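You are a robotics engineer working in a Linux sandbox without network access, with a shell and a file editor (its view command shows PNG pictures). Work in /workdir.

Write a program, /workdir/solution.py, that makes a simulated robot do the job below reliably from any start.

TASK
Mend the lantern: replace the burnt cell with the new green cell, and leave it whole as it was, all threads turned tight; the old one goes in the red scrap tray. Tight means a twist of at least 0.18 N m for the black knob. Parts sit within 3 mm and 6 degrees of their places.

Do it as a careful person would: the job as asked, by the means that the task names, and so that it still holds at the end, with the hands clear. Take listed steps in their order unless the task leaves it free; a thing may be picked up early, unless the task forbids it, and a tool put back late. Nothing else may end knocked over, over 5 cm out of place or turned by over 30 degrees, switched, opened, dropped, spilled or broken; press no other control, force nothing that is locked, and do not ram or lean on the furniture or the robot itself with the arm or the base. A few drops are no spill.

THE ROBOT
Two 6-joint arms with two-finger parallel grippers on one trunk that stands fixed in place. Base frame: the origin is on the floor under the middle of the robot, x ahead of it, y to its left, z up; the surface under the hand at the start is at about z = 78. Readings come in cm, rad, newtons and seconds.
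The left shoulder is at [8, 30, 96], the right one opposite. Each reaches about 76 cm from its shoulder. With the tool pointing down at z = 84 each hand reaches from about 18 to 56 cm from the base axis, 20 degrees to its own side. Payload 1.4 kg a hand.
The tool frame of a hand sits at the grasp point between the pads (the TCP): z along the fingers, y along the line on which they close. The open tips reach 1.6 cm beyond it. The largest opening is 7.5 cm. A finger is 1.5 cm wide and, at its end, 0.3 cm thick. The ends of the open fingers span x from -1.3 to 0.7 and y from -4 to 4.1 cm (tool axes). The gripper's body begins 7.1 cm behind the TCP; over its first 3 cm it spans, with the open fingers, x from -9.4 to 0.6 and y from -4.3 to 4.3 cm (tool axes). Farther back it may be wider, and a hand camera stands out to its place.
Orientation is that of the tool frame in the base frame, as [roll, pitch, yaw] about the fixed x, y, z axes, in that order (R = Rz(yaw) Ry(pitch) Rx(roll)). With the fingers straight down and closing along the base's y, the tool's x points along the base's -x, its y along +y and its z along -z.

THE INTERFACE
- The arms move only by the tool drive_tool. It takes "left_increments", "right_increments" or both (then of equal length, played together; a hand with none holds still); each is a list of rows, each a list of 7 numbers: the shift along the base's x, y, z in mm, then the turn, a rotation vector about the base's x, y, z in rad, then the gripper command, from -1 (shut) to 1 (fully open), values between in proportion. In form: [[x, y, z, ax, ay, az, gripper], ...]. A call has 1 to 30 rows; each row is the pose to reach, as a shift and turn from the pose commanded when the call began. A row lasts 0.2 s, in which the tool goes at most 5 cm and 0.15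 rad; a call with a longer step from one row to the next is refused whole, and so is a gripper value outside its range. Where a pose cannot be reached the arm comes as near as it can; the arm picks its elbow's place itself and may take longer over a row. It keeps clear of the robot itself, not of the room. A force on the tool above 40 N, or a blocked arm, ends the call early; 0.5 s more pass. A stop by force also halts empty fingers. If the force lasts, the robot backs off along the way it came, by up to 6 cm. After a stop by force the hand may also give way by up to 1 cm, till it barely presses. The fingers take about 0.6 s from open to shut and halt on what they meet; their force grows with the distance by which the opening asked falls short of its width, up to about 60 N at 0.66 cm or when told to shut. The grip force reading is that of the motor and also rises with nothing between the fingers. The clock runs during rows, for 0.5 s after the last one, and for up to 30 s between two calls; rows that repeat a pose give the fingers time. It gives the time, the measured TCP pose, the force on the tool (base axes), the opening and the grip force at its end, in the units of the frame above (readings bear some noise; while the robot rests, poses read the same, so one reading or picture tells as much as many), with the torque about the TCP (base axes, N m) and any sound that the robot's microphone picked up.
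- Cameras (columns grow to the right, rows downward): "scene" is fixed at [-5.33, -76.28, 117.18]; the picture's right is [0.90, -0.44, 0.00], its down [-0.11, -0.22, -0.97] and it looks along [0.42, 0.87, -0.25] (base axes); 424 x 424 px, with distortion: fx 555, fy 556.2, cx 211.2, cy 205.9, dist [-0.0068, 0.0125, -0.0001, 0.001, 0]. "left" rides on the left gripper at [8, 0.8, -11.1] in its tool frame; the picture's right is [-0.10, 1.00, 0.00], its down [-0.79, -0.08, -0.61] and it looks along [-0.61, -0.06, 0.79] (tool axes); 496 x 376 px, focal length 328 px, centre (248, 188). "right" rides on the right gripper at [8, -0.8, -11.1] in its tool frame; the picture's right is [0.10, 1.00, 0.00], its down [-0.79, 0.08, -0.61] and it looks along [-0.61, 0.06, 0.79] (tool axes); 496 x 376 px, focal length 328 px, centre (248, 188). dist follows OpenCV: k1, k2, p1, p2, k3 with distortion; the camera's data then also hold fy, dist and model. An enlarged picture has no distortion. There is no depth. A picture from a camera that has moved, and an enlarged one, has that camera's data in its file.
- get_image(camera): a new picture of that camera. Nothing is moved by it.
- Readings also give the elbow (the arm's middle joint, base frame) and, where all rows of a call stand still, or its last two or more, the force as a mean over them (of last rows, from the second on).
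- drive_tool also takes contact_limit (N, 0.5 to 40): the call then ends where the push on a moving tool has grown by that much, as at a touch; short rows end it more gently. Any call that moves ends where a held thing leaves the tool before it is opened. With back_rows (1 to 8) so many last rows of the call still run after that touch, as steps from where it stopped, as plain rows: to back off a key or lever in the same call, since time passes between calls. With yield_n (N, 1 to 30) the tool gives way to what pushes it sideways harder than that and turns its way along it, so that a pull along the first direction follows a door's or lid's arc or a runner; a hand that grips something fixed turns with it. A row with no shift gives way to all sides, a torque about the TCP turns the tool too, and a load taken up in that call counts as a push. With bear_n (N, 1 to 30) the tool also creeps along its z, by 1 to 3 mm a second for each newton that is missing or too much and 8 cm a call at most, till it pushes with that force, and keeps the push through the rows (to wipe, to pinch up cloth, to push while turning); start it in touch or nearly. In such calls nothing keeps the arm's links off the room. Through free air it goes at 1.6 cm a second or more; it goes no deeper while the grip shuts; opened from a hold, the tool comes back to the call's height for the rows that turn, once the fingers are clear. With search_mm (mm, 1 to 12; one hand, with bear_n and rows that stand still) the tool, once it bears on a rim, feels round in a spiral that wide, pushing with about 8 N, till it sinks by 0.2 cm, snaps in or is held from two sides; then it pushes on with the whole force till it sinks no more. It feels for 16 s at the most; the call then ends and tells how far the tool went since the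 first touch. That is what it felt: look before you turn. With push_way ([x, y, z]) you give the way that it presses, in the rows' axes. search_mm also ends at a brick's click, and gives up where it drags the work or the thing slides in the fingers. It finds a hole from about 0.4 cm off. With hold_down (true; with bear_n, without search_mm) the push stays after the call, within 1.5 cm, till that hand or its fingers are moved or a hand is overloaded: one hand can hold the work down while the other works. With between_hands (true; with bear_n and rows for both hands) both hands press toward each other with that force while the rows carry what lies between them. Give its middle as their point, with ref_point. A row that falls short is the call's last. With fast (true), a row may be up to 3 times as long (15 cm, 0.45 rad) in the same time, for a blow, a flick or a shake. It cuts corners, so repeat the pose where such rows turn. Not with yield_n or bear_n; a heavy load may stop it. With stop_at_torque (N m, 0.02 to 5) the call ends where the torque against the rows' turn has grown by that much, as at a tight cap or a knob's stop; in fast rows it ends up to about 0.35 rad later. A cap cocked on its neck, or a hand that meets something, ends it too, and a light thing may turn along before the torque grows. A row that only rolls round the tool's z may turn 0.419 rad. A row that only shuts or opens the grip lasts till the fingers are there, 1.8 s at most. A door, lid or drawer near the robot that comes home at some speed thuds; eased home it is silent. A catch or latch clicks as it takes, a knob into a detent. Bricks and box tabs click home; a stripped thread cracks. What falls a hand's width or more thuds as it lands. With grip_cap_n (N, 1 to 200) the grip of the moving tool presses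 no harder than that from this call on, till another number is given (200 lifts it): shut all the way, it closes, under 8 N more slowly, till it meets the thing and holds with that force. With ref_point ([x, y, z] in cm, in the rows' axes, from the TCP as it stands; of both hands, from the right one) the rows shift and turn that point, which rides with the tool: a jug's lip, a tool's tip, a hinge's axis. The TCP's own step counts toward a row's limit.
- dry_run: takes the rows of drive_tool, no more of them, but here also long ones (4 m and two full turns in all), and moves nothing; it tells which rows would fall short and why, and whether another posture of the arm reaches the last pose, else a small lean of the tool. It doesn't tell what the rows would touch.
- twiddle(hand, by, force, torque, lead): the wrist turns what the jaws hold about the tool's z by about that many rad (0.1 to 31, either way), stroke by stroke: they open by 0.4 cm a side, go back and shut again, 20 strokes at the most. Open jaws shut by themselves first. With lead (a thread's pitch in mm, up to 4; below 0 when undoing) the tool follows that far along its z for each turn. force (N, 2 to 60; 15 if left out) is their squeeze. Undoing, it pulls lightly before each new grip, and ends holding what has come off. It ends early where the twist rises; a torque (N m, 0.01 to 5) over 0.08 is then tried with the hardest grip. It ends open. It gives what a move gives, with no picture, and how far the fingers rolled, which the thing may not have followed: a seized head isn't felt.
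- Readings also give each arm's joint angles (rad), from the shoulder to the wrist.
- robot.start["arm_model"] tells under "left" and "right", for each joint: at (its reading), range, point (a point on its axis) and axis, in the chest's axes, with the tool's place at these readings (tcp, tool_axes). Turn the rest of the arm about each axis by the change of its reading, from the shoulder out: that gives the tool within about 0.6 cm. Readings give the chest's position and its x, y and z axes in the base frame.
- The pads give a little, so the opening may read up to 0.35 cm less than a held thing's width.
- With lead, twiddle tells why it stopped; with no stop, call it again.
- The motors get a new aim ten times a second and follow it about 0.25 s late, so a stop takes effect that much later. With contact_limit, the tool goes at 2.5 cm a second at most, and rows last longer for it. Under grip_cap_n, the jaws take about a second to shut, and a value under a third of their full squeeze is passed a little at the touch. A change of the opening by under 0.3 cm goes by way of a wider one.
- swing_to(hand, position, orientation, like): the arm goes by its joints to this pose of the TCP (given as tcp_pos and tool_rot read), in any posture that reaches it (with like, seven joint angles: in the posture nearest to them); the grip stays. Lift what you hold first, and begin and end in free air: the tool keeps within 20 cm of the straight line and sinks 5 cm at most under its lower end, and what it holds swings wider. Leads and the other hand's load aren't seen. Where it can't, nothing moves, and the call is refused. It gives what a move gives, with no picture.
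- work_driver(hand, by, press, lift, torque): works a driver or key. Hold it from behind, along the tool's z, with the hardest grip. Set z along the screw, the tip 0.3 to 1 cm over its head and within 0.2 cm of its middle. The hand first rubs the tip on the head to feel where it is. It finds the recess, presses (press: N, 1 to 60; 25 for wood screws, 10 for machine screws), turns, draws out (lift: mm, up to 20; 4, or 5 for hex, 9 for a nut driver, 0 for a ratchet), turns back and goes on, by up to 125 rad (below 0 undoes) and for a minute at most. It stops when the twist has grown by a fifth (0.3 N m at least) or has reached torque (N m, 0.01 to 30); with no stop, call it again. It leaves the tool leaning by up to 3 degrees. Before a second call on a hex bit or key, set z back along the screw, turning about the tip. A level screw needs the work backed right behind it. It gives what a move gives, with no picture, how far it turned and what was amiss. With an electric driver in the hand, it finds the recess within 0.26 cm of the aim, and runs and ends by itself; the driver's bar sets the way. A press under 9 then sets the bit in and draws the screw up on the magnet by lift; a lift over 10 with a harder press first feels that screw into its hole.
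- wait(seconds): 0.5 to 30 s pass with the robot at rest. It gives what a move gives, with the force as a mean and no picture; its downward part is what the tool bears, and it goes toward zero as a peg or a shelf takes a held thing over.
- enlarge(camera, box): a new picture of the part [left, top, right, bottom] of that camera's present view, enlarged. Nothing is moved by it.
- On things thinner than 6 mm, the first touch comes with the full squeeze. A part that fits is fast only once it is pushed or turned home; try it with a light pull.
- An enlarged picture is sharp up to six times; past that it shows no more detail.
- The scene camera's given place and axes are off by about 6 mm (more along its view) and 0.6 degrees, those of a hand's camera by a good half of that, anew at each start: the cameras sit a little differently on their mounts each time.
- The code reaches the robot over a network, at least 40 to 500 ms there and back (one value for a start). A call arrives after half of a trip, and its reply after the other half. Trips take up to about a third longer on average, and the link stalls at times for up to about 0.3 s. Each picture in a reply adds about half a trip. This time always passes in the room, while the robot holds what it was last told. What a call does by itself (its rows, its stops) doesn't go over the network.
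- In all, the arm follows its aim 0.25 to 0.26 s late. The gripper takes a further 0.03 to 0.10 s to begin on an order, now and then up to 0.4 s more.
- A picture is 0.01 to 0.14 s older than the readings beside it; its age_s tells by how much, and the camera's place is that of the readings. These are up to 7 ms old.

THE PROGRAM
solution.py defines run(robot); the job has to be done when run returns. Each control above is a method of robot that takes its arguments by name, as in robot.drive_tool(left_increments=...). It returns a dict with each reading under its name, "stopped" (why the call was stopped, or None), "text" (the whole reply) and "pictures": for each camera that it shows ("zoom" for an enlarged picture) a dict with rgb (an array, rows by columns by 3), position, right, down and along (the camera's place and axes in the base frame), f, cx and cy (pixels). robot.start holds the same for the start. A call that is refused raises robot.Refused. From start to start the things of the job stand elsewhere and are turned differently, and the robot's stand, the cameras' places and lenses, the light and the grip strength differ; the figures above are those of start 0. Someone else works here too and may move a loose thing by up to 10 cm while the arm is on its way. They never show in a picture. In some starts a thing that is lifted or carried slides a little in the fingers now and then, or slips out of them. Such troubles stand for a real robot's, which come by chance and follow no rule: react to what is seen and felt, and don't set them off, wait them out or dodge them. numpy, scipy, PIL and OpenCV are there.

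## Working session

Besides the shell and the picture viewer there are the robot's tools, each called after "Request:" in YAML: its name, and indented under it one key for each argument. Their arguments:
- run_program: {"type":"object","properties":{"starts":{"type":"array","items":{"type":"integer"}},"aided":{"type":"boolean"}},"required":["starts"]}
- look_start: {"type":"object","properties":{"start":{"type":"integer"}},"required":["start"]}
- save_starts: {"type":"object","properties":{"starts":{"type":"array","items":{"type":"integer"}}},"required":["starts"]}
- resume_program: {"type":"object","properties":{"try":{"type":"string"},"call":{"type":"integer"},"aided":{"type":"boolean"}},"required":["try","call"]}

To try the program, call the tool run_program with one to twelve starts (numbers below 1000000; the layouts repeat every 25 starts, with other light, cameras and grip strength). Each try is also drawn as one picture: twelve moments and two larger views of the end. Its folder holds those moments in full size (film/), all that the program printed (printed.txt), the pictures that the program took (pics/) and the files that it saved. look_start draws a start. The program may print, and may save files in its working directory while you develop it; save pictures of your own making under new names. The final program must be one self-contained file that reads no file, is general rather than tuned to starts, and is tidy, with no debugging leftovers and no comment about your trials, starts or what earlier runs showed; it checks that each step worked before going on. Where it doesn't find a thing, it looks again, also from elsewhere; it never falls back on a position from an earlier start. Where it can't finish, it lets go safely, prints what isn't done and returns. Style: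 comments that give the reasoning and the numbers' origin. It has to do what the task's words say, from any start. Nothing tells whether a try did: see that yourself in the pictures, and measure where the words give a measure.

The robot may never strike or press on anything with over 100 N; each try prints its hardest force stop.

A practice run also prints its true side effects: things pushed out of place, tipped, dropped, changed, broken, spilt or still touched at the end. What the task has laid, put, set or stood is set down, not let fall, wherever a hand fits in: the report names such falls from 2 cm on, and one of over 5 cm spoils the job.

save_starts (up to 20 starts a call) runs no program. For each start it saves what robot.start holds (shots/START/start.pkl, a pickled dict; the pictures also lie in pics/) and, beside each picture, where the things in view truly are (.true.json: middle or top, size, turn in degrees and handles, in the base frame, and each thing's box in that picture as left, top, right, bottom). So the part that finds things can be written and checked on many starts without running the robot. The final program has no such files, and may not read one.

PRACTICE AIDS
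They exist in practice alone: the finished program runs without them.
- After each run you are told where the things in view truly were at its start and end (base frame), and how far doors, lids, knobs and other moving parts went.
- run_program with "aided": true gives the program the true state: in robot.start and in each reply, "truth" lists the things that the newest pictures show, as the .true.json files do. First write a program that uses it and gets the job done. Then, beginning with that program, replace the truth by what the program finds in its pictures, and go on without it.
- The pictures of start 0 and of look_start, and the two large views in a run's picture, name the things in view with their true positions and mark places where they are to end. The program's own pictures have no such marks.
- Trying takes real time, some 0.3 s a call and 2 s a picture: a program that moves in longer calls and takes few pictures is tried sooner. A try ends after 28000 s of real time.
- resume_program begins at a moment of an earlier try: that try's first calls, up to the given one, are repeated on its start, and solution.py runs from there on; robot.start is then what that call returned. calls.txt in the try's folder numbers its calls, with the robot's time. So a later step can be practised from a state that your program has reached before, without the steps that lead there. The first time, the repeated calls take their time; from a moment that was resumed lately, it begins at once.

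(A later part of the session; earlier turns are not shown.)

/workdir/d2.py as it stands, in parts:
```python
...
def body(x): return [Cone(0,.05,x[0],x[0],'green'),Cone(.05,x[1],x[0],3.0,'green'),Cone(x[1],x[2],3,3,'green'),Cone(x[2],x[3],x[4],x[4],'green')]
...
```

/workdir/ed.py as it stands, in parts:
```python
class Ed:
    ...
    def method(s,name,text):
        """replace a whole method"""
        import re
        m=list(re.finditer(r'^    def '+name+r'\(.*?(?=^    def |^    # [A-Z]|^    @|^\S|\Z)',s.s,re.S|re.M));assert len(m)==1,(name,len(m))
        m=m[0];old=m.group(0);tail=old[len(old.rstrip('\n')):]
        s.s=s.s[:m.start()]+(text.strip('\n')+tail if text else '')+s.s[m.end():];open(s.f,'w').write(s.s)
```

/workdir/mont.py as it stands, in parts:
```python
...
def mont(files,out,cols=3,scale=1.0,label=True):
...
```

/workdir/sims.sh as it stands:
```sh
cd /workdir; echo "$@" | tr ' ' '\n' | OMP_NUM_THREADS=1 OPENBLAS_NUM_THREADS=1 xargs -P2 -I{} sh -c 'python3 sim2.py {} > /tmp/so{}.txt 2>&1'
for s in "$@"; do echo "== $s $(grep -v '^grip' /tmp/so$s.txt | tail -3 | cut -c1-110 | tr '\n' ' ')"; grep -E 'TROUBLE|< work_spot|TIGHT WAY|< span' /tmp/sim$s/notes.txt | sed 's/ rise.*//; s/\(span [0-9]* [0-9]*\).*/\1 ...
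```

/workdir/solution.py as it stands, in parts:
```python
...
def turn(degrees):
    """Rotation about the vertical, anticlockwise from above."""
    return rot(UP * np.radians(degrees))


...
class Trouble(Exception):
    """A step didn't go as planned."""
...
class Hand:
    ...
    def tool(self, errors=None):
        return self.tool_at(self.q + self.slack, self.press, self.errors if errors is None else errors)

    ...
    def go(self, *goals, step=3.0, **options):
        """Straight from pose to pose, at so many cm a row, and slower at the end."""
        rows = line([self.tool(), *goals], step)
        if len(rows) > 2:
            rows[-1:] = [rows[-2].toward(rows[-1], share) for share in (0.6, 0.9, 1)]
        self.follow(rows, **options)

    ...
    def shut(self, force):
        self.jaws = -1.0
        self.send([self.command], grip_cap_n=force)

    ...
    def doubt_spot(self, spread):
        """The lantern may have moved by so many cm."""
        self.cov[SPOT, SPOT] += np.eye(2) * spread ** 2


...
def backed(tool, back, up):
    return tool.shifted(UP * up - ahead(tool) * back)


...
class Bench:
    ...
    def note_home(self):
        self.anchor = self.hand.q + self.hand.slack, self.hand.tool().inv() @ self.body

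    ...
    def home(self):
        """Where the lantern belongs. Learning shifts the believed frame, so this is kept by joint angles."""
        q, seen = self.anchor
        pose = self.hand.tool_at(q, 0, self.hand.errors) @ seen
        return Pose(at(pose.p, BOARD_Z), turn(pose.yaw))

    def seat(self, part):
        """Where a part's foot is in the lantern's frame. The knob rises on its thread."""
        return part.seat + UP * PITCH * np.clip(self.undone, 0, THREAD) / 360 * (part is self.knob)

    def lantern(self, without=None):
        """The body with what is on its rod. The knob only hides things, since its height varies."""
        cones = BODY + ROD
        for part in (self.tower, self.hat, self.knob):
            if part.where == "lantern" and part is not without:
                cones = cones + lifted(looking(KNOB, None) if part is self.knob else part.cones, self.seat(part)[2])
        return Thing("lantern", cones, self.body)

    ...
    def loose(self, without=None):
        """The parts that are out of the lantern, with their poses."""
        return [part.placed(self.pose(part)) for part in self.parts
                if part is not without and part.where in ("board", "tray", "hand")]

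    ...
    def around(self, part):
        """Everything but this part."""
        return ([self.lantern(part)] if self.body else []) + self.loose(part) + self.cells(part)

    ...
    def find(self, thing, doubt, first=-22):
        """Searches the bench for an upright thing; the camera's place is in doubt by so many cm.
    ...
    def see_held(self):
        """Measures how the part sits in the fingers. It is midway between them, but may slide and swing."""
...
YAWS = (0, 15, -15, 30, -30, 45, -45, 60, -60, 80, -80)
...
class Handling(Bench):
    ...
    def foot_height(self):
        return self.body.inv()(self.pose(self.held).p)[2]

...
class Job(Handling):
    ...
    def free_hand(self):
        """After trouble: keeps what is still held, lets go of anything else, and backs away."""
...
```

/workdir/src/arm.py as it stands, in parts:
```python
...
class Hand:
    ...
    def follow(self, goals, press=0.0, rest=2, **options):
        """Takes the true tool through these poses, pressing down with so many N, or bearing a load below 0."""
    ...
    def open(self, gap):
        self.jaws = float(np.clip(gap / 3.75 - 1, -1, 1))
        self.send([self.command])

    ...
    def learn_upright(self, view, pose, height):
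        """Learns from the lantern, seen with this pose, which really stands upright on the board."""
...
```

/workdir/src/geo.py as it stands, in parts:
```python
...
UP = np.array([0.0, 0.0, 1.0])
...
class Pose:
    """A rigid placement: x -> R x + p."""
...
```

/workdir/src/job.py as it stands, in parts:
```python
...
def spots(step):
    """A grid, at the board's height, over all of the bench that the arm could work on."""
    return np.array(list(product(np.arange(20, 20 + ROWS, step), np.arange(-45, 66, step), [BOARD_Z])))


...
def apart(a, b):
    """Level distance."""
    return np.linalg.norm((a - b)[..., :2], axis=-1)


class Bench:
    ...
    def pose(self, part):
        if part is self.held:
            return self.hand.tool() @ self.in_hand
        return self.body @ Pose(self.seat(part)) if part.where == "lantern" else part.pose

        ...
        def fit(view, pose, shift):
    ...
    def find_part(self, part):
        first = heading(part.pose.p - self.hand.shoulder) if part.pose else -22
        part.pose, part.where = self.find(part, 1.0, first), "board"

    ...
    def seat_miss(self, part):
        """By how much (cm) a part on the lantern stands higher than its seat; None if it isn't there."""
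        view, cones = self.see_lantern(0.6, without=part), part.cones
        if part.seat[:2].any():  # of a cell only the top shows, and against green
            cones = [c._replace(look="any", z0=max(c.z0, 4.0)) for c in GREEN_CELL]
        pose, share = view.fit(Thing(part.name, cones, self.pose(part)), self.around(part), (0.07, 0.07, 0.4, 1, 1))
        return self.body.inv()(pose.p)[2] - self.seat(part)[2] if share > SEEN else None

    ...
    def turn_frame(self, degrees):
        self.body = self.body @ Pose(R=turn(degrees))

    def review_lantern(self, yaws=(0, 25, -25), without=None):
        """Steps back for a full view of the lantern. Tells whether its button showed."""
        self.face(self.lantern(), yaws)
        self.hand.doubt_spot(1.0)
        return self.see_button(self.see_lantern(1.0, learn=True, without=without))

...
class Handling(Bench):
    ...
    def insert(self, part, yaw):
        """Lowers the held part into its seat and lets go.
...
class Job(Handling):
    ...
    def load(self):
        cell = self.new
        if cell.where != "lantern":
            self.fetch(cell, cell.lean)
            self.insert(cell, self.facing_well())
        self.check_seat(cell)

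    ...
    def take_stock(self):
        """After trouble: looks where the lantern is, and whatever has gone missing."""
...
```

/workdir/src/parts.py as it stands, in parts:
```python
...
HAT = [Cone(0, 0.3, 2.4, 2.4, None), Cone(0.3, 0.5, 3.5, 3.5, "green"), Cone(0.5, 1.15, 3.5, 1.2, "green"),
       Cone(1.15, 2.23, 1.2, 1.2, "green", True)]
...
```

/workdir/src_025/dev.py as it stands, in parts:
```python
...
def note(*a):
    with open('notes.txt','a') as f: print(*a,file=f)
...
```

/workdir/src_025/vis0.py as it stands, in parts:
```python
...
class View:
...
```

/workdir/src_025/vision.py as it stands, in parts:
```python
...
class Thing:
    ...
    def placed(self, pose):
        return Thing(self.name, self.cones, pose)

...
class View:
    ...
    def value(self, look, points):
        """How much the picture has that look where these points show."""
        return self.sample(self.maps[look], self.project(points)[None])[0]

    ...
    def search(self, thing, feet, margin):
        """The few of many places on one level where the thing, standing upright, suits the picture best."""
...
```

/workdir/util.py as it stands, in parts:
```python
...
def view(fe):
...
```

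```bash
cd /workdir && cat mont.py | head -20; P=runs/026_start204/pics; ls $P | grep png | awk -F_ '$1>=223 && $1<=330' | tr '\n' ' '; python3 mont.py m.png 4 0.75 $(ls $P/*.png | awk -F/ '{n=$NF+0; if(n>=223 && n<=264) print}')
```

```text
import sys
from PIL import Image, ImageDraw
def mont(files,out,cols=3,scale=1.0,label=True):
    ims=[Image.open(f).convert('RGB') if isinstance(f,str) else Image.fromarray(f) for f in files]
    ims=[i.resize((int(i.width*scale),int(i.height*scale)),Image.LANCZOS) for i in ims]
    w=max(i.width for i in ims);h=max(i.height for i in ims)
    rows=(len(ims)+cols-1)//cols
    W=Image.new('RGB',(w*cols,h*rows))
    d=ImageDraw.Draw(W)
    for j,im in enumerate(ims):
        W.paste(im,(w*(j%cols),h*(j//cols)))
        if label and isinstance(files[j],str): d.text((w*(j%cols)+3,h*(j//cols)+2),'/'.join(files[j].split('/')[-3:])[-40:],fill=(255,255,0))
    W.save(out)
if __name__=='__main__':
    mont(sys.argv[4:],sys.argv[1],int(sys.argv[2]),float(sys.argv[3]))
225_zoom.png 227_zoom.png 228_left.png 235_left.png 237_left.png 240_left.png 242_left.png 249_zoom.png 251_zoom.png 252_left.png 258_left.png 261_left.png 262_zoom.png 265_left.png 268_left.png 283_left.png 284_zoom.png 286_left.png 288_left.png 290_left.png 293_left.png 295_left.png 297_left.png 299_left.png 302_left.png 304_left.png 315_left.png 317_left.png 319_left.png 321_left.png 324_left.png 326_left.png 328_left.png 330_left.png 
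```

View /workdir/m.png

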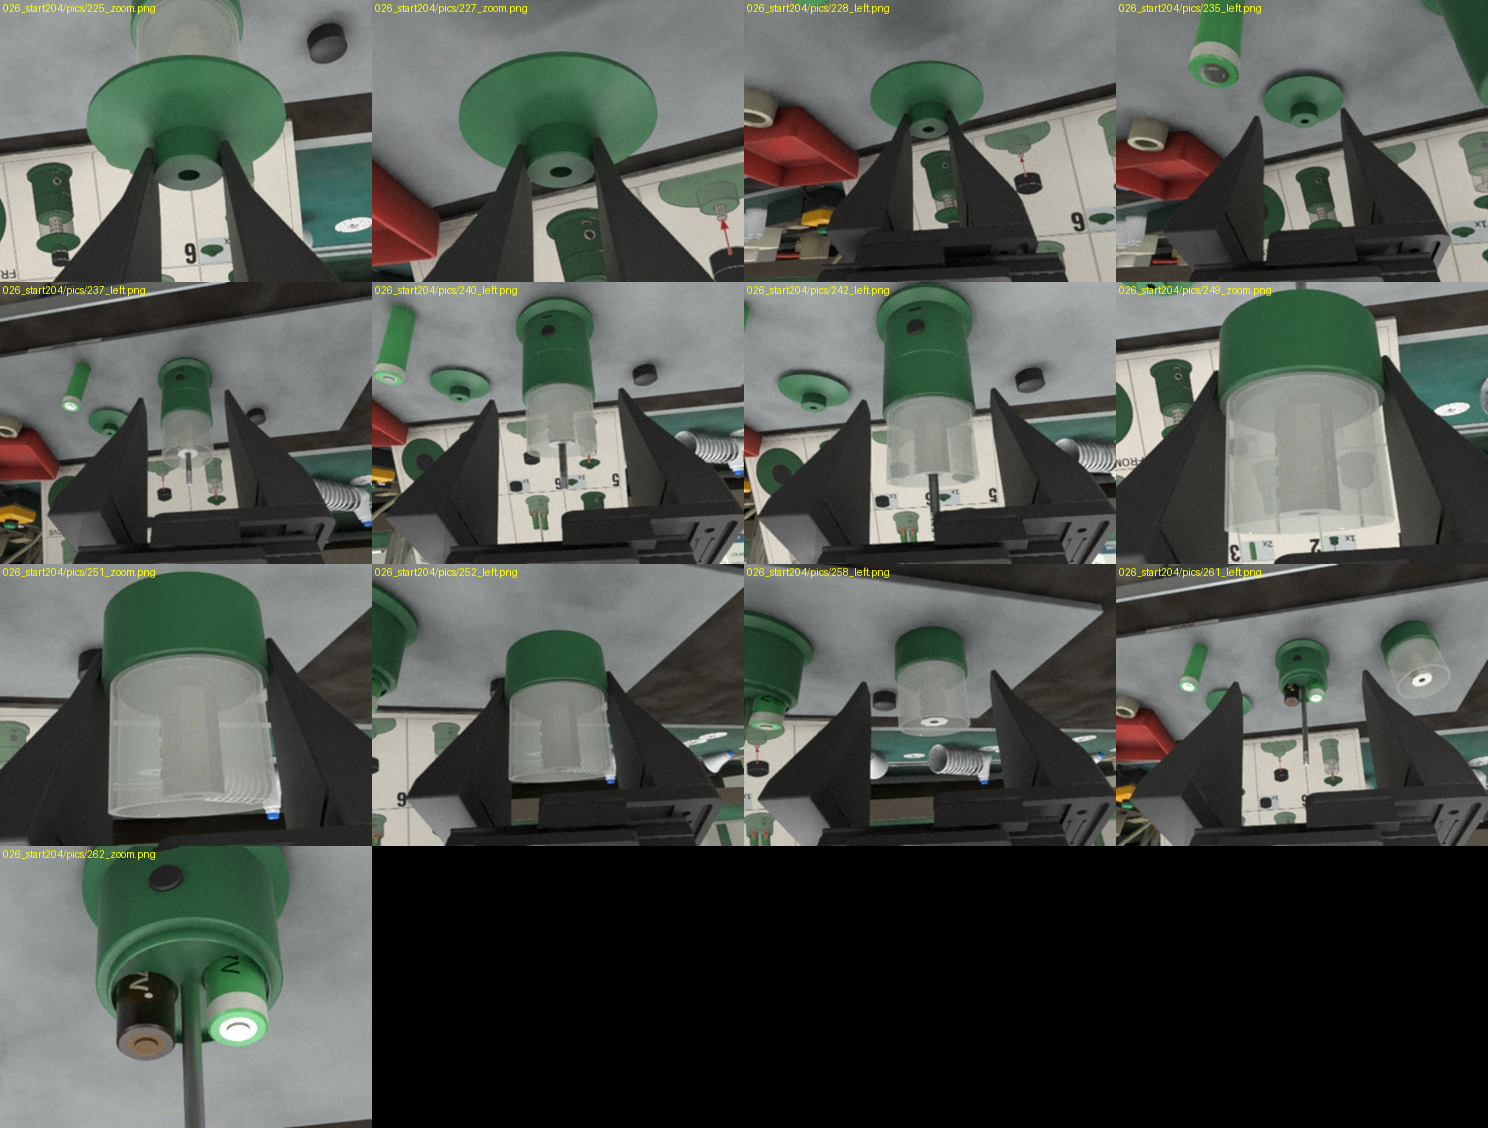

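```bash
cd /workdir && P=runs/026_start204/pics; python3 mont.py m.png 4 0.75 $(ls $P/*.png | awk -F/ '{n=$NF+0; if(n>=283 && n<=324) print}'); awk 'NR>=264 && NR<=302' runs/026_start204/calls.txt | awk '{printf "%s:%s:%s ",$1,$2,substr($4,1,3)}'
```

```text
264:471.5:get 265:473.2:dri 266:475.8:dri 267:476.7:dri 268:479.3:dri 269:481.9:dri 270:482.6:dri 271:483.8:dri 272:486.2:dri 273:488.2:dri 274:488.3:get 275:490.8:dri 276:490.9:get 277:494.5:dri 278:494.6:get 279:498.0:dri 280:498.0:get 281:503.7:dri 282:503.8:get 283:508.8:dri 284:508.9:get 285:512.9:dri 286:512.9:get 287:516.2:dri 288:516.2:get 289:519.6:dri 290:519.6:get 291:525.4:dri 292:525.5:get 293:530.6:dri 294:530.7:get 295:532.1:dri 296:532.8:dri 297:535.2:dri 298:538.2:dri 299:538.3:get 300:540.9:dri 301:541.0:get 302:544.5:dri 
```

View /workdir/m.png

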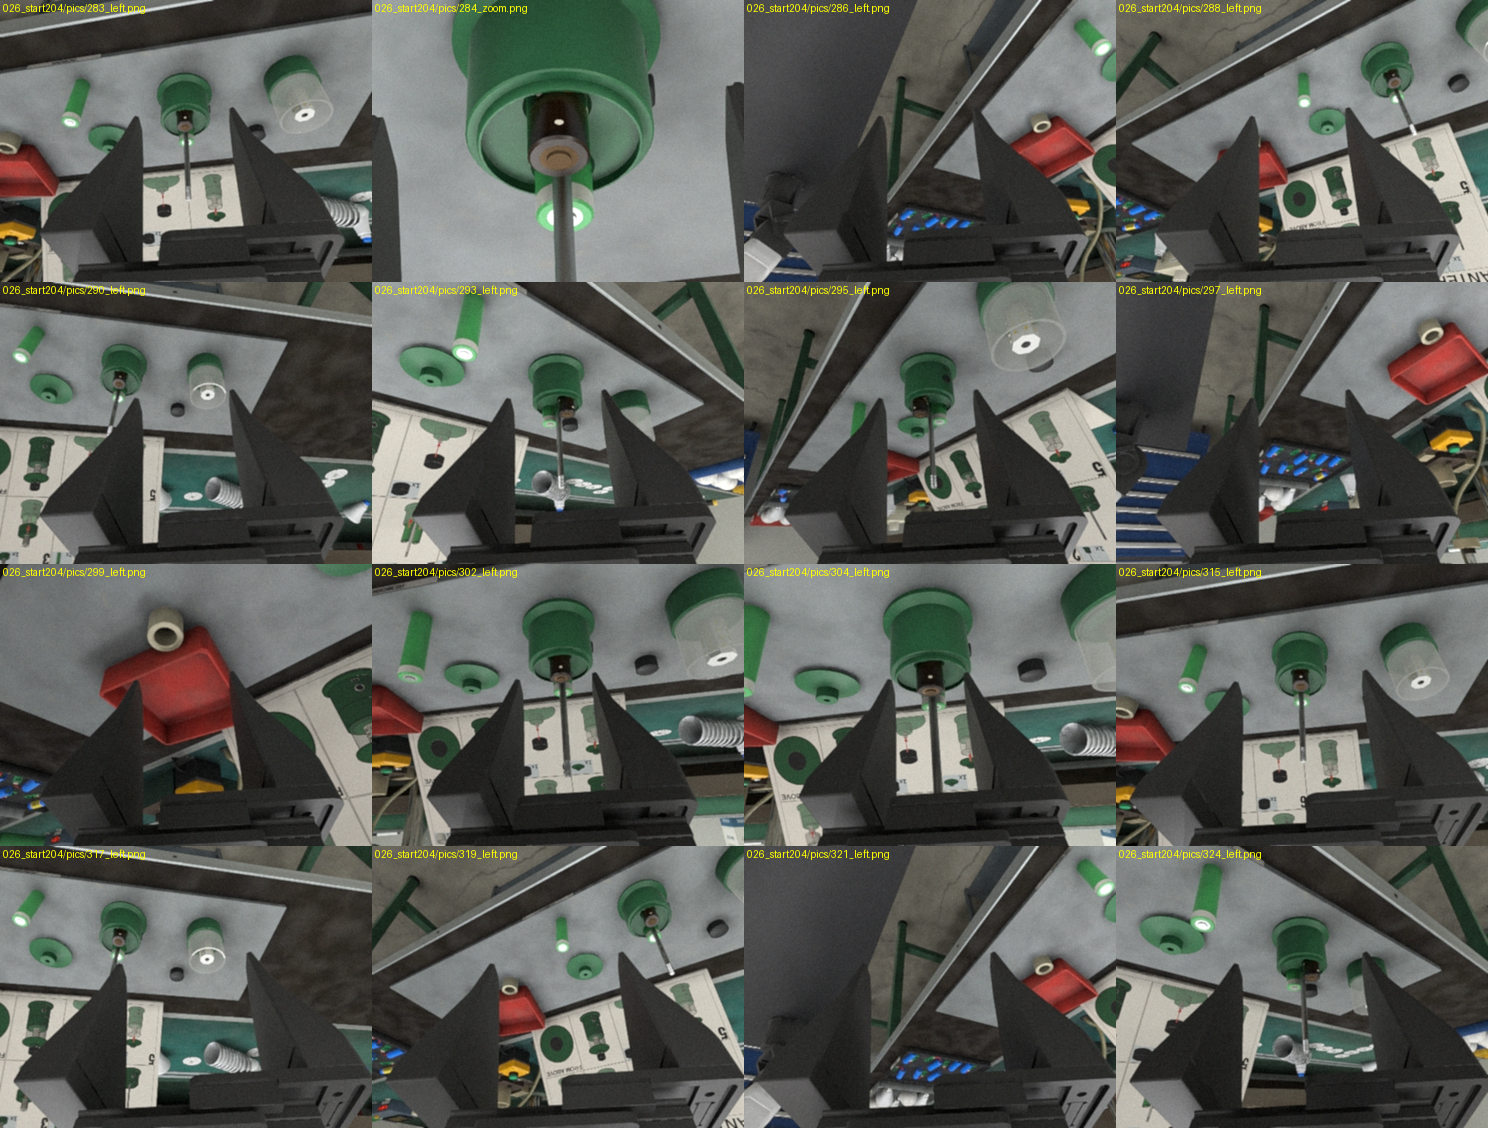

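```bash
cd /workdir && P=runs/026_start206/pics; awk 'NR>=290 && NR<=380' runs/026_start206/calls.txt | awk '{printf "%s:%s:%s ",$1,$2,substr($4,1,3)}'; echo; python3 - <<'E'
import glob
fs=sorted(glob.glob('/workdir/runs/026_start206/pics/*.png'))[3:]
cs=[l.split()[0] for l in open('/workdir/runs/026_start206/calls.txt') if 'get_image' in l or 'enlarge' in l]
print(len(fs),len(cs)); print([(c,f.split('/')[-1][:-4]) for c,f in zip(cs,fs) if 300<int(c)<385])
from mont import mont
mont([f for c,f in zip(cs,fs) if int(c)>318][:16],'m.png',4,0.75)
E
```

```text
290:563.4:dri 291:563.6:get 292:565.2:dri 293:567.8:dri 294:568.0:get 295:570.7:dri 296:571.0:get 297:572.8:dri 298:574.1:dri 299:576.1:dri 300:579.1:dri 301:579.3:enl 302:582.5:dri 303:582.8:enl 304:583.2:get 305:585.7:dri 306:586.0:get 307:588.7:dri 308:589.0:get 309:590.6:dri 310:592.7:dri 311:595.5:dri 312:595.7:get 313:599.2:dri 314:601.6:dri 315:602.5:dri 316:603.7:dri 317:606.3:dri 318:606.5:get 319:609.2:dri 320:612.6:dri 321:612.9:get 322:614.1:dri 323:615.2:dri 324:617.8:dri 325:620.8:dri 326:621.0:get 327:623.7:dri 328:624.0:get 329:627.3:dri 330:627.6:get 331:630.6:dri 332:630.9:get 333:636.2:dri 334:636.4:get 335:641.4:dri 336:641.6:get 337:645.5:dri 338:645.8:get 339:648.7:dri 340:649.0:get 341:652.1:dri 342:652.3:get 343:658.0:dri 344:658.3:get 345:663.1:dri 346:663.4:get 347:664.5:dri 348:665.4:dri 349:668.0:dri 350:671.1:dri 351:671.4:get 352:674.1:dri 353:674.3:get 354:677.6:dri 355:677.9:get 356:680.9:dri 357:681.1:get 358:686.4:dri 359:686.6:get 360:691.5:dri 361:691.7:get 362:695.7:dri 363:695.9:get 364:698.8:dri 365:699.0:get 366:702.1:dri 367:702.4:get 368:708.0:dri 369:708.2:get 370:713.1:dri 371:713.3:get 372:714.4:dri 373:715.4:dri 374:717.9:dri 375:721.1:dri 376:721.3:get 377:724.0:dri 378:724.2:get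 379:727.5:dri 380:727.7:get 
139 139
[('301', '344_zoom'), ('303', '346_zoom'), ('304', '347_left'), ('306', '349_left'), ('308', '351_left'), ('312', '356_left'), ('318', '362_left'), ('321', '365_left'), ('326', '370_left'), ('328', '372_left'), ('330', '375_left'), ('332', '377_left'), ('334', '379_left'), ('336', '381_left'), ('338', '383_left'), ('340', '385_left'), ('342', '387_left'), ('344', '389_left'), ('346', '392_left'), ('351', '397_left'), ('353', '399_left'), ('355', '401_left'), ('357', '403_left'), ('359', '405_left'), ('361', '407_left'), ('363', '409_left'), ('365', '412_left'), ('367', '414_left'), ('369', '416_left'), ('371', '418_left'), ('376', '423_left'), ('378', '425_left'), ('380', '427_left'), ('382', '429_left'), ('384', '432_left')]
```

View /workdir/m.png

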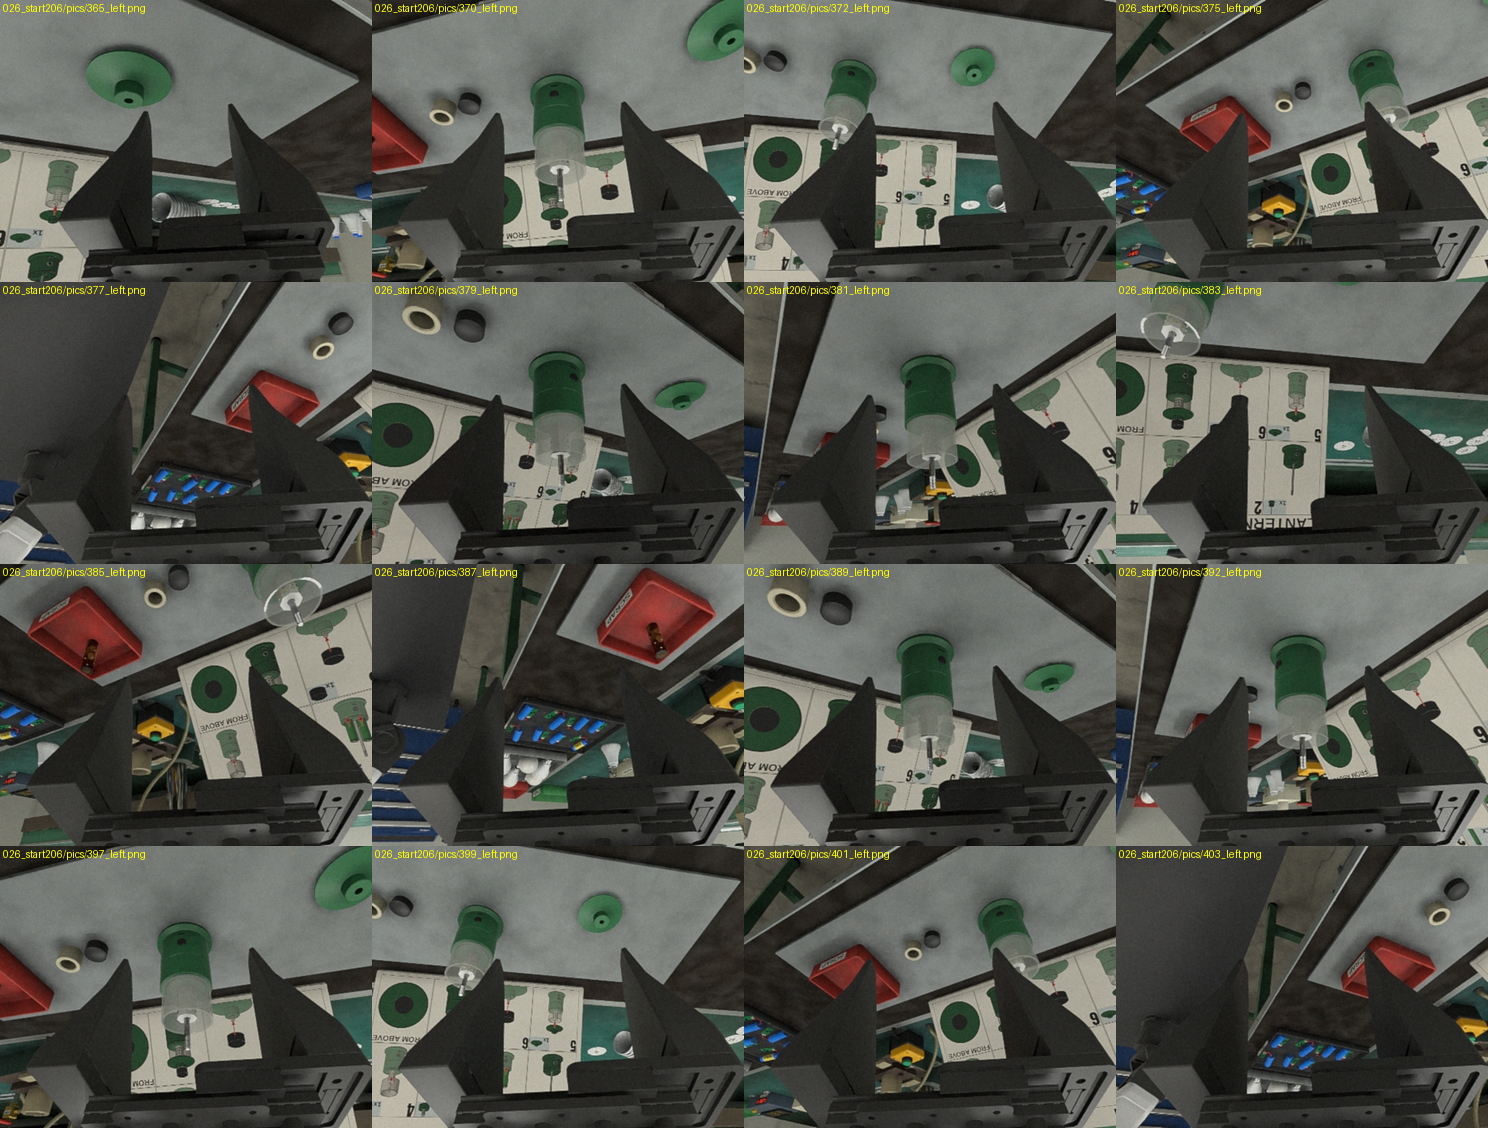

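```bash
cd /workdir && cat > t31.py <<'E'
import sys,json,glob;sys.path.insert(0,'src')
from job import *
from PIL import Image
def pic(f):
    d=json.load(open(f[:-4]+'.json'));d['rgb']=np.array(Image.open(f).convert('RGB'));return View(d)
P='runs/026_start206/pics/'
hat=Thing('hat',HAT)
for f in sorted(glob.glob(P+'*_left.png')):
    n=int(f.split('/')[-1][:3])
    if not 150<n<376: continue
    v=pic(f)
    for foot in v.search(hat,spots(.8),.58):
        p,s=v.fit(hat.placed(Pose(foot)),[],(.8,.8,1,4,4))
        if s>.9 and p.p[1]>33 and p.p[2]<82: print(n,p.p.round(1),round(s,2),'green %.2f'%np.median(v.value("green", p(np.outer(np.linspace(0.1, 0.9, 9), UP * hat.height)))),hat.cones[0].look)
E
python3 t31.py | head -30
```

```text
205 [38.  49.9 78.7] 0.98 green 0.51 None
229 [37.6 49.2 78.8] 0.94 green 0.52 None
337 [37.6 49.4 78.8] 0.93 green 0.49 None
365 [39.4 45.  78.8] 0.97 green 0.47 None
370 [39.1 43.3 78.2] 1.0 green 0.40 None
```

```bash
cd /workdir && cat > e14.py <<'E'
from ed import Ed
r=Ed('job')
r('''            if taken or endless or (green and thing.cones[0].look != "green"):''','''            if taken or endless or (green and all(cone.look != "green" for cone in thing.cones)):''')
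r('''        self.span = 0  # degrees that the hand can swing round the lantern, to either side
''','''        self.span = 0  # degrees that the hand can swing round the lantern, to either side
''')
r('''        self.held, self.in_hand, self.lean = None, None, None
''','''        self.carried = False  # whether the hand has moved the lantern since it was last seen
        self.held, self.in_hand, self.lean = None, None, None
''')
r('''        self.body = self.hand.learn_upright(view, pose, middle) if learn else pose
''','''        self.body = self.hand.learn_upright(view, pose, middle) if learn else pose
        self.carried = False
''')
r('''        self.turn_frame(2 * half + bearing)
        hand.follow(path, -weight)
''','''        self.turn_frame(2 * half + bearing)
        self.carried = True
        hand.follow(path, -weight)
''')
r.method('take_stock','''    def take_stock(self, yaw):
        """After trouble: looks, from that side, where the lantern is, and whatever has gone missing."""
        self.jolted |= self.tower.where != "lantern" or self.hat.where != "lantern"
        lost = [part for part in self.parts if part.where == "lost"]
        # A part may have dropped back into the lantern, and the hand gone on by some cm before it was missed.
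        back = next((part for part in lost if part.pose and part.seat is not None
                     and apart(part.pose.p, self.body.p) < 8), None)
        if back:
            back.where = "lantern"
        try:
            self.review_lantern((yaw, 0, 25, -25), back)
        except Trouble:
            if back:
                back.where = "lost"
            self.find_lantern()
        if back:
            back.where = "lantern"
            back.where = "lost" if self.seat_miss(back) is None else "lantern"
        for part in lost:
            if part.where == "lost":
                self.find_part(part)
''')
E
cat ed.py; grep -n "def free_hand" -B12 src/job.py | head -30
```

```text
class Ed:
    def __init__(s,f): s.f='/workdir/src/'+f+'.py';s.s=open(s.f).read()
    def __call__(s,a,b):
        assert s.s.count(a)==1,(s.s.count(a),a)
        s.s=s.s.replace(a,b);open(s.f,'w').write(s.s)
    def method(s,name,text):
        """replace a whole method"""
        import re
        m=list(re.finditer(r'^    def '+name+r'\(.*?(?=^    def |^    # [A-Z]|^    @|^\S|\Z)',s.s,re.S|re.M));assert len(m)==1,(name,len(m))
        m=m[0];old=m.group(0);tail=old[len(old.rstrip('\n')):]
        s.s=s.s[:m.start()]+(text.strip('\n')+tail if text else '')+s.s[m.end():];open(s.f,'w').write(s.s)
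1038-
1039-    def withdraw(self):
1040-        hand = self.hand
1041-        hand.open(7.5)
1042-        self.travel(hand.aimed(at(hand.shoulder + [22, 0, 0], BOARD_Z + 22), 0, 15))
1043-
1044-    def back_off(self, height):
1045-        """Backs the hand out and up, to at least that height, and to no less than 20 cm from the shoulder."""
1046-        tool = self.hand.tool()
1047-        back = min(STAND_OFF[0], apart(tool.p, self.hand.shoulder) - 20)
1048-        self.hand.go(self.raised(backed(tool, back, STAND_OFF[1]), height, 0), step=1.5)
1049-
1050:    def free_hand(self):
```

```bash
cd /workdir && cat > e14.py <<'E'
from ed import Ed
r=Ed('job')
r('''            if taken or endless or (green and thing.cones[0].look != "green"):''','''            if taken or endless or (green and all(cone.look != "green" for cone in thing.cones)):''')
r('''        self.held, self.in_hand, self.lean = None, None, None
''','''        self.carried = False  # whether the hand has moved the lantern since it was last seen
        self.held, self.in_hand, self.lean = None, None, None
''')
r('''        self.body = self.hand.learn_upright(view, pose, middle) if learn else pose
''','''        self.body = self.hand.learn_upright(view, pose, middle) if learn else pose
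        self.carried = False
''')
r('''        self.turn_frame(2 * half + bearing)
        hand.follow(path, -weight)
''','''        self.turn_frame(2 * half + bearing)
        self.carried = True
        hand.follow(path, -weight)
''')
r('''    def pose(self, part):
        if part is self.held:
            return self.hand.tool() @ self.in_hand
        return self.body @ Pose(self.seat(part)) if part.where == "lantern" else part.pose
''','''    def seated(self, part):
        return self.body @ Pose(self.seat(part))

    def pose(self, part):
        if part is self.held:
            return self.hand.tool() @ self.in_hand
        return self.seated(part) if part.where == "lantern" else part.pose
''')
r('''([without.placed(self.pose(without))] if without else [])''','''([without.placed(self.seated(without))] if without else [])''')
r('''        pose, share = view.fit(Thing(part.name, cones, self.pose(part)), self.around(part), (0.07, 0.07, 0.4, 1, 1))''',
'''        pose, share = view.fit(Thing(part.name, cones, self.seated(part)), self.around(part), (0.07, 0.07, 0.4, 1, 1))''')
r.method('take_stock','''    def find_lantern(self, without):
        """Searches for a lantern that has gone from its place. If someone else has moved it, it belongs there."""
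        before, carried = self.body, self.carried
        self.body = Pose(self.find(self.lantern(), 1.0).p, before.R)
        self.hand.doubt_spot(10)
        self.review_lantern(without=without)
        if apart(before.p, self.body.p) > 3 and not carried:
            self.work_place = self.body.p
            if apart(before.p, self.home.p) < 3:
                self.note_home()

    def take_stock(self, yaw):
        """After trouble: looks from that side where the lantern is, and finds whatever has gone missing."""
        self.jolted |= self.tower.where != "lantern" or self.hat.where != "lantern"
        lost = [part for part in self.parts if part.where == "lost"]
        # A part may have dropped back into the lantern, and the hand gone on by 6 cm before it was missed.
        back = next((part for part in lost if part.pose and part.seat is not None
                     and apart(part.pose.p, self.body.p) < 8), None)
        try:
            self.review_lantern((yaw, 0, 25, -25), back)
        except Trouble:
            self.find_lantern(back)
        for part in lost:
            if part is back and self.seat_miss(part) is not None:
                part.where = "lantern"
            else:
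                self.find_part(part)
''')
r('''        for tries in range(6):
            try:
                if tries:
                    self.free_hand()
                    if self.anchor:
                        self.take_stock()
''','''        for tries in range(7):
            try:
                if tries:
                    self.free_hand()
                    if self.anchor:
                        self.take_stock(YAWS[tries - 1])
''')
E
python3 e14.py; tail -c 900 src/dev.py; cat > src/inject.py <<'E'
# fault injection, for development only
RNG=[None];DONE=set()
def chance(key,p):
    if key in DONE: return False
    DONE.add(key);return RNG[0].random()<p
def wrong_place(j,p,keep):
    for _ in range(200):
        q=p+turn(RNG[0].uniform(0,360))@[RNG[0].uniform(3,10),0,0]
        if all(apart(t.pose.p,q)>t.radius+5 for t in keep) and j.bare[np.argmin(apart(spots(1),q))]: return q
    return p
def inject():
    lift=Handling.lift
    def lift2(j):
        hand,part=j.hand,j.held
        near=apart(j.pose(part).p,j.body.p)<3
        if not(part is j.knob and near) and chance(('drop',part.name,near),P_DROP):
            h=RNG[0].uniform(1.5,3.8);flag=RNG[0].random()<.5
            note(' %% INJECT drop',part.name,'near' if near else 'board','%.1f'%h,'flagged' if flag else 'unflagged')
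            t=hand.tool();up=max(.8,part.clear+1.3-j.foot_height()) if near else 4
            hand.go(backed(t,0 if near else max(0,h-1.2)*1.07,min(h,up)),step=1.0)
            hand.open(part.width+.5);hand.shut(part.force)
            if flag: hand.astray=True;raise Trouble('injected: the held thing left the tool')
            hand.go(backed(t,0,up),backed(t,4,up)) if near else hand.go(backed(t,3,up))
            return j.see_held()
        lift(j)
    Handling.lift=lift2
    fetch=Handling.fetch
    def fetch2(j,part,lean):
        if part.where=='board' and chance(('move',part.name),P_MOVE):
            q=wrong_place(j,part.pose.p,j.around(part));note(' %% INJECT move',part.name,part.pose.p,q);part.pose=Pose(q,part.pose.R)
        fetch(j,part,lean)
    Handling.fetch=fetch2
    straddle=Handling.straddle
    def straddle2(j,*a):
        if chance(('lantern',j.done),P_LANTERN):
            q=wrong_place(j,j.body.p,j.loose());note(' %% INJECT move lantern',j.body.p,q);j.body=Pose(q,j.body.R);j.carried=True
        straddle(j,*a)
    Handling.straddle=straddle2
    find_tray=Bench.find_tray
    def find_tray2(j):
        if j.tray is not None and chance('tray',P_MOVE):
            d=turn(RNG[0].uniform(0,360))@[RNG[0].uniform(3,10),0,0];note(' %% INJECT move tray',d);j.tray=j.tray+d
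        find_tray(j)
    Bench.find_tray=find_tray2
P_DROP,P_MOVE,P_LANTERN=.4,.5,.1
run1=run
def run(robot):
    RNG[0]=np.random.default_rng(int(np.asarray(robot.start['pictures']['left']['rgb']).sum()));inject();run1(robot)
E
python3 build.py geo vision parts arm job dev && sh sims.sh 4 19 | cut -c1-120; python3 build.py geo vision parts arm job dev inject; python3 -c "import ast;ast.parse(open('solution.py').read())"
```

```text
={'left':{a:b for a,b in j.robot.start['pictures']['left'].items() if a!='rgb'}}
    pickle.dump(dict(k=k,n=j.robot.n,start=st,hand=pack(j.hand),job=pack(j),parts=[pack(p) for p in j.parts]),open(f'cp_{k}.pkl','wb'))
def restore(j):
    P={p.name:p for p in j.parts};j.robot.n=RESUME['n']
    for o,d in[(j.hand,RESUME['hand']),(j,RESUME['job'])]+list(zip(j.parts,RESUME['parts'])):
        for k,v in d.items(): setattr(o,k,(v[1],Pose(*v[2:])) if v[0]=='A' else Pose(*v[1:]) if v[0]=='P' else P[v[1]] if v[0]=='N' else v[1])
RESUME=None
T0=time.time();run0=run
def run(robot):
    hook()
    spy=Spy(robot)
    if RESUME: spy.start=RESUME['start'];spy.start['pictures']['left']['rgb']=np.zeros((376,496,3),np.uint8)
    try: run0(spy)
    except Exception:
        note(traceback.format_exc());print(traceback.format_exc()[-600:])
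    note('END t',J[0].hand.reply['t'],'real %.0f'%(time.time()-T0))
== 4 The lantern is mended. t 1066.6 cpu 50 turns -0.07 [{'name': 'black knob', 'centre': [48.5, 15.1, 92.6], 'yaw': 0},
 < work_spot [42. 29. 78.8]; < span 50 15; < span 80 15; < span 45 15;
== 19 The lantern is mended. t 1024.1 cpu 47 turns -0.06 [{'name': 'black knob', 'centre': [48.4, 15.0, 92.6], 'yaw': 0}
 < work_spot [41. 17. 78.8]; < span 55 15; < span 80 15; < span 50 15;
```

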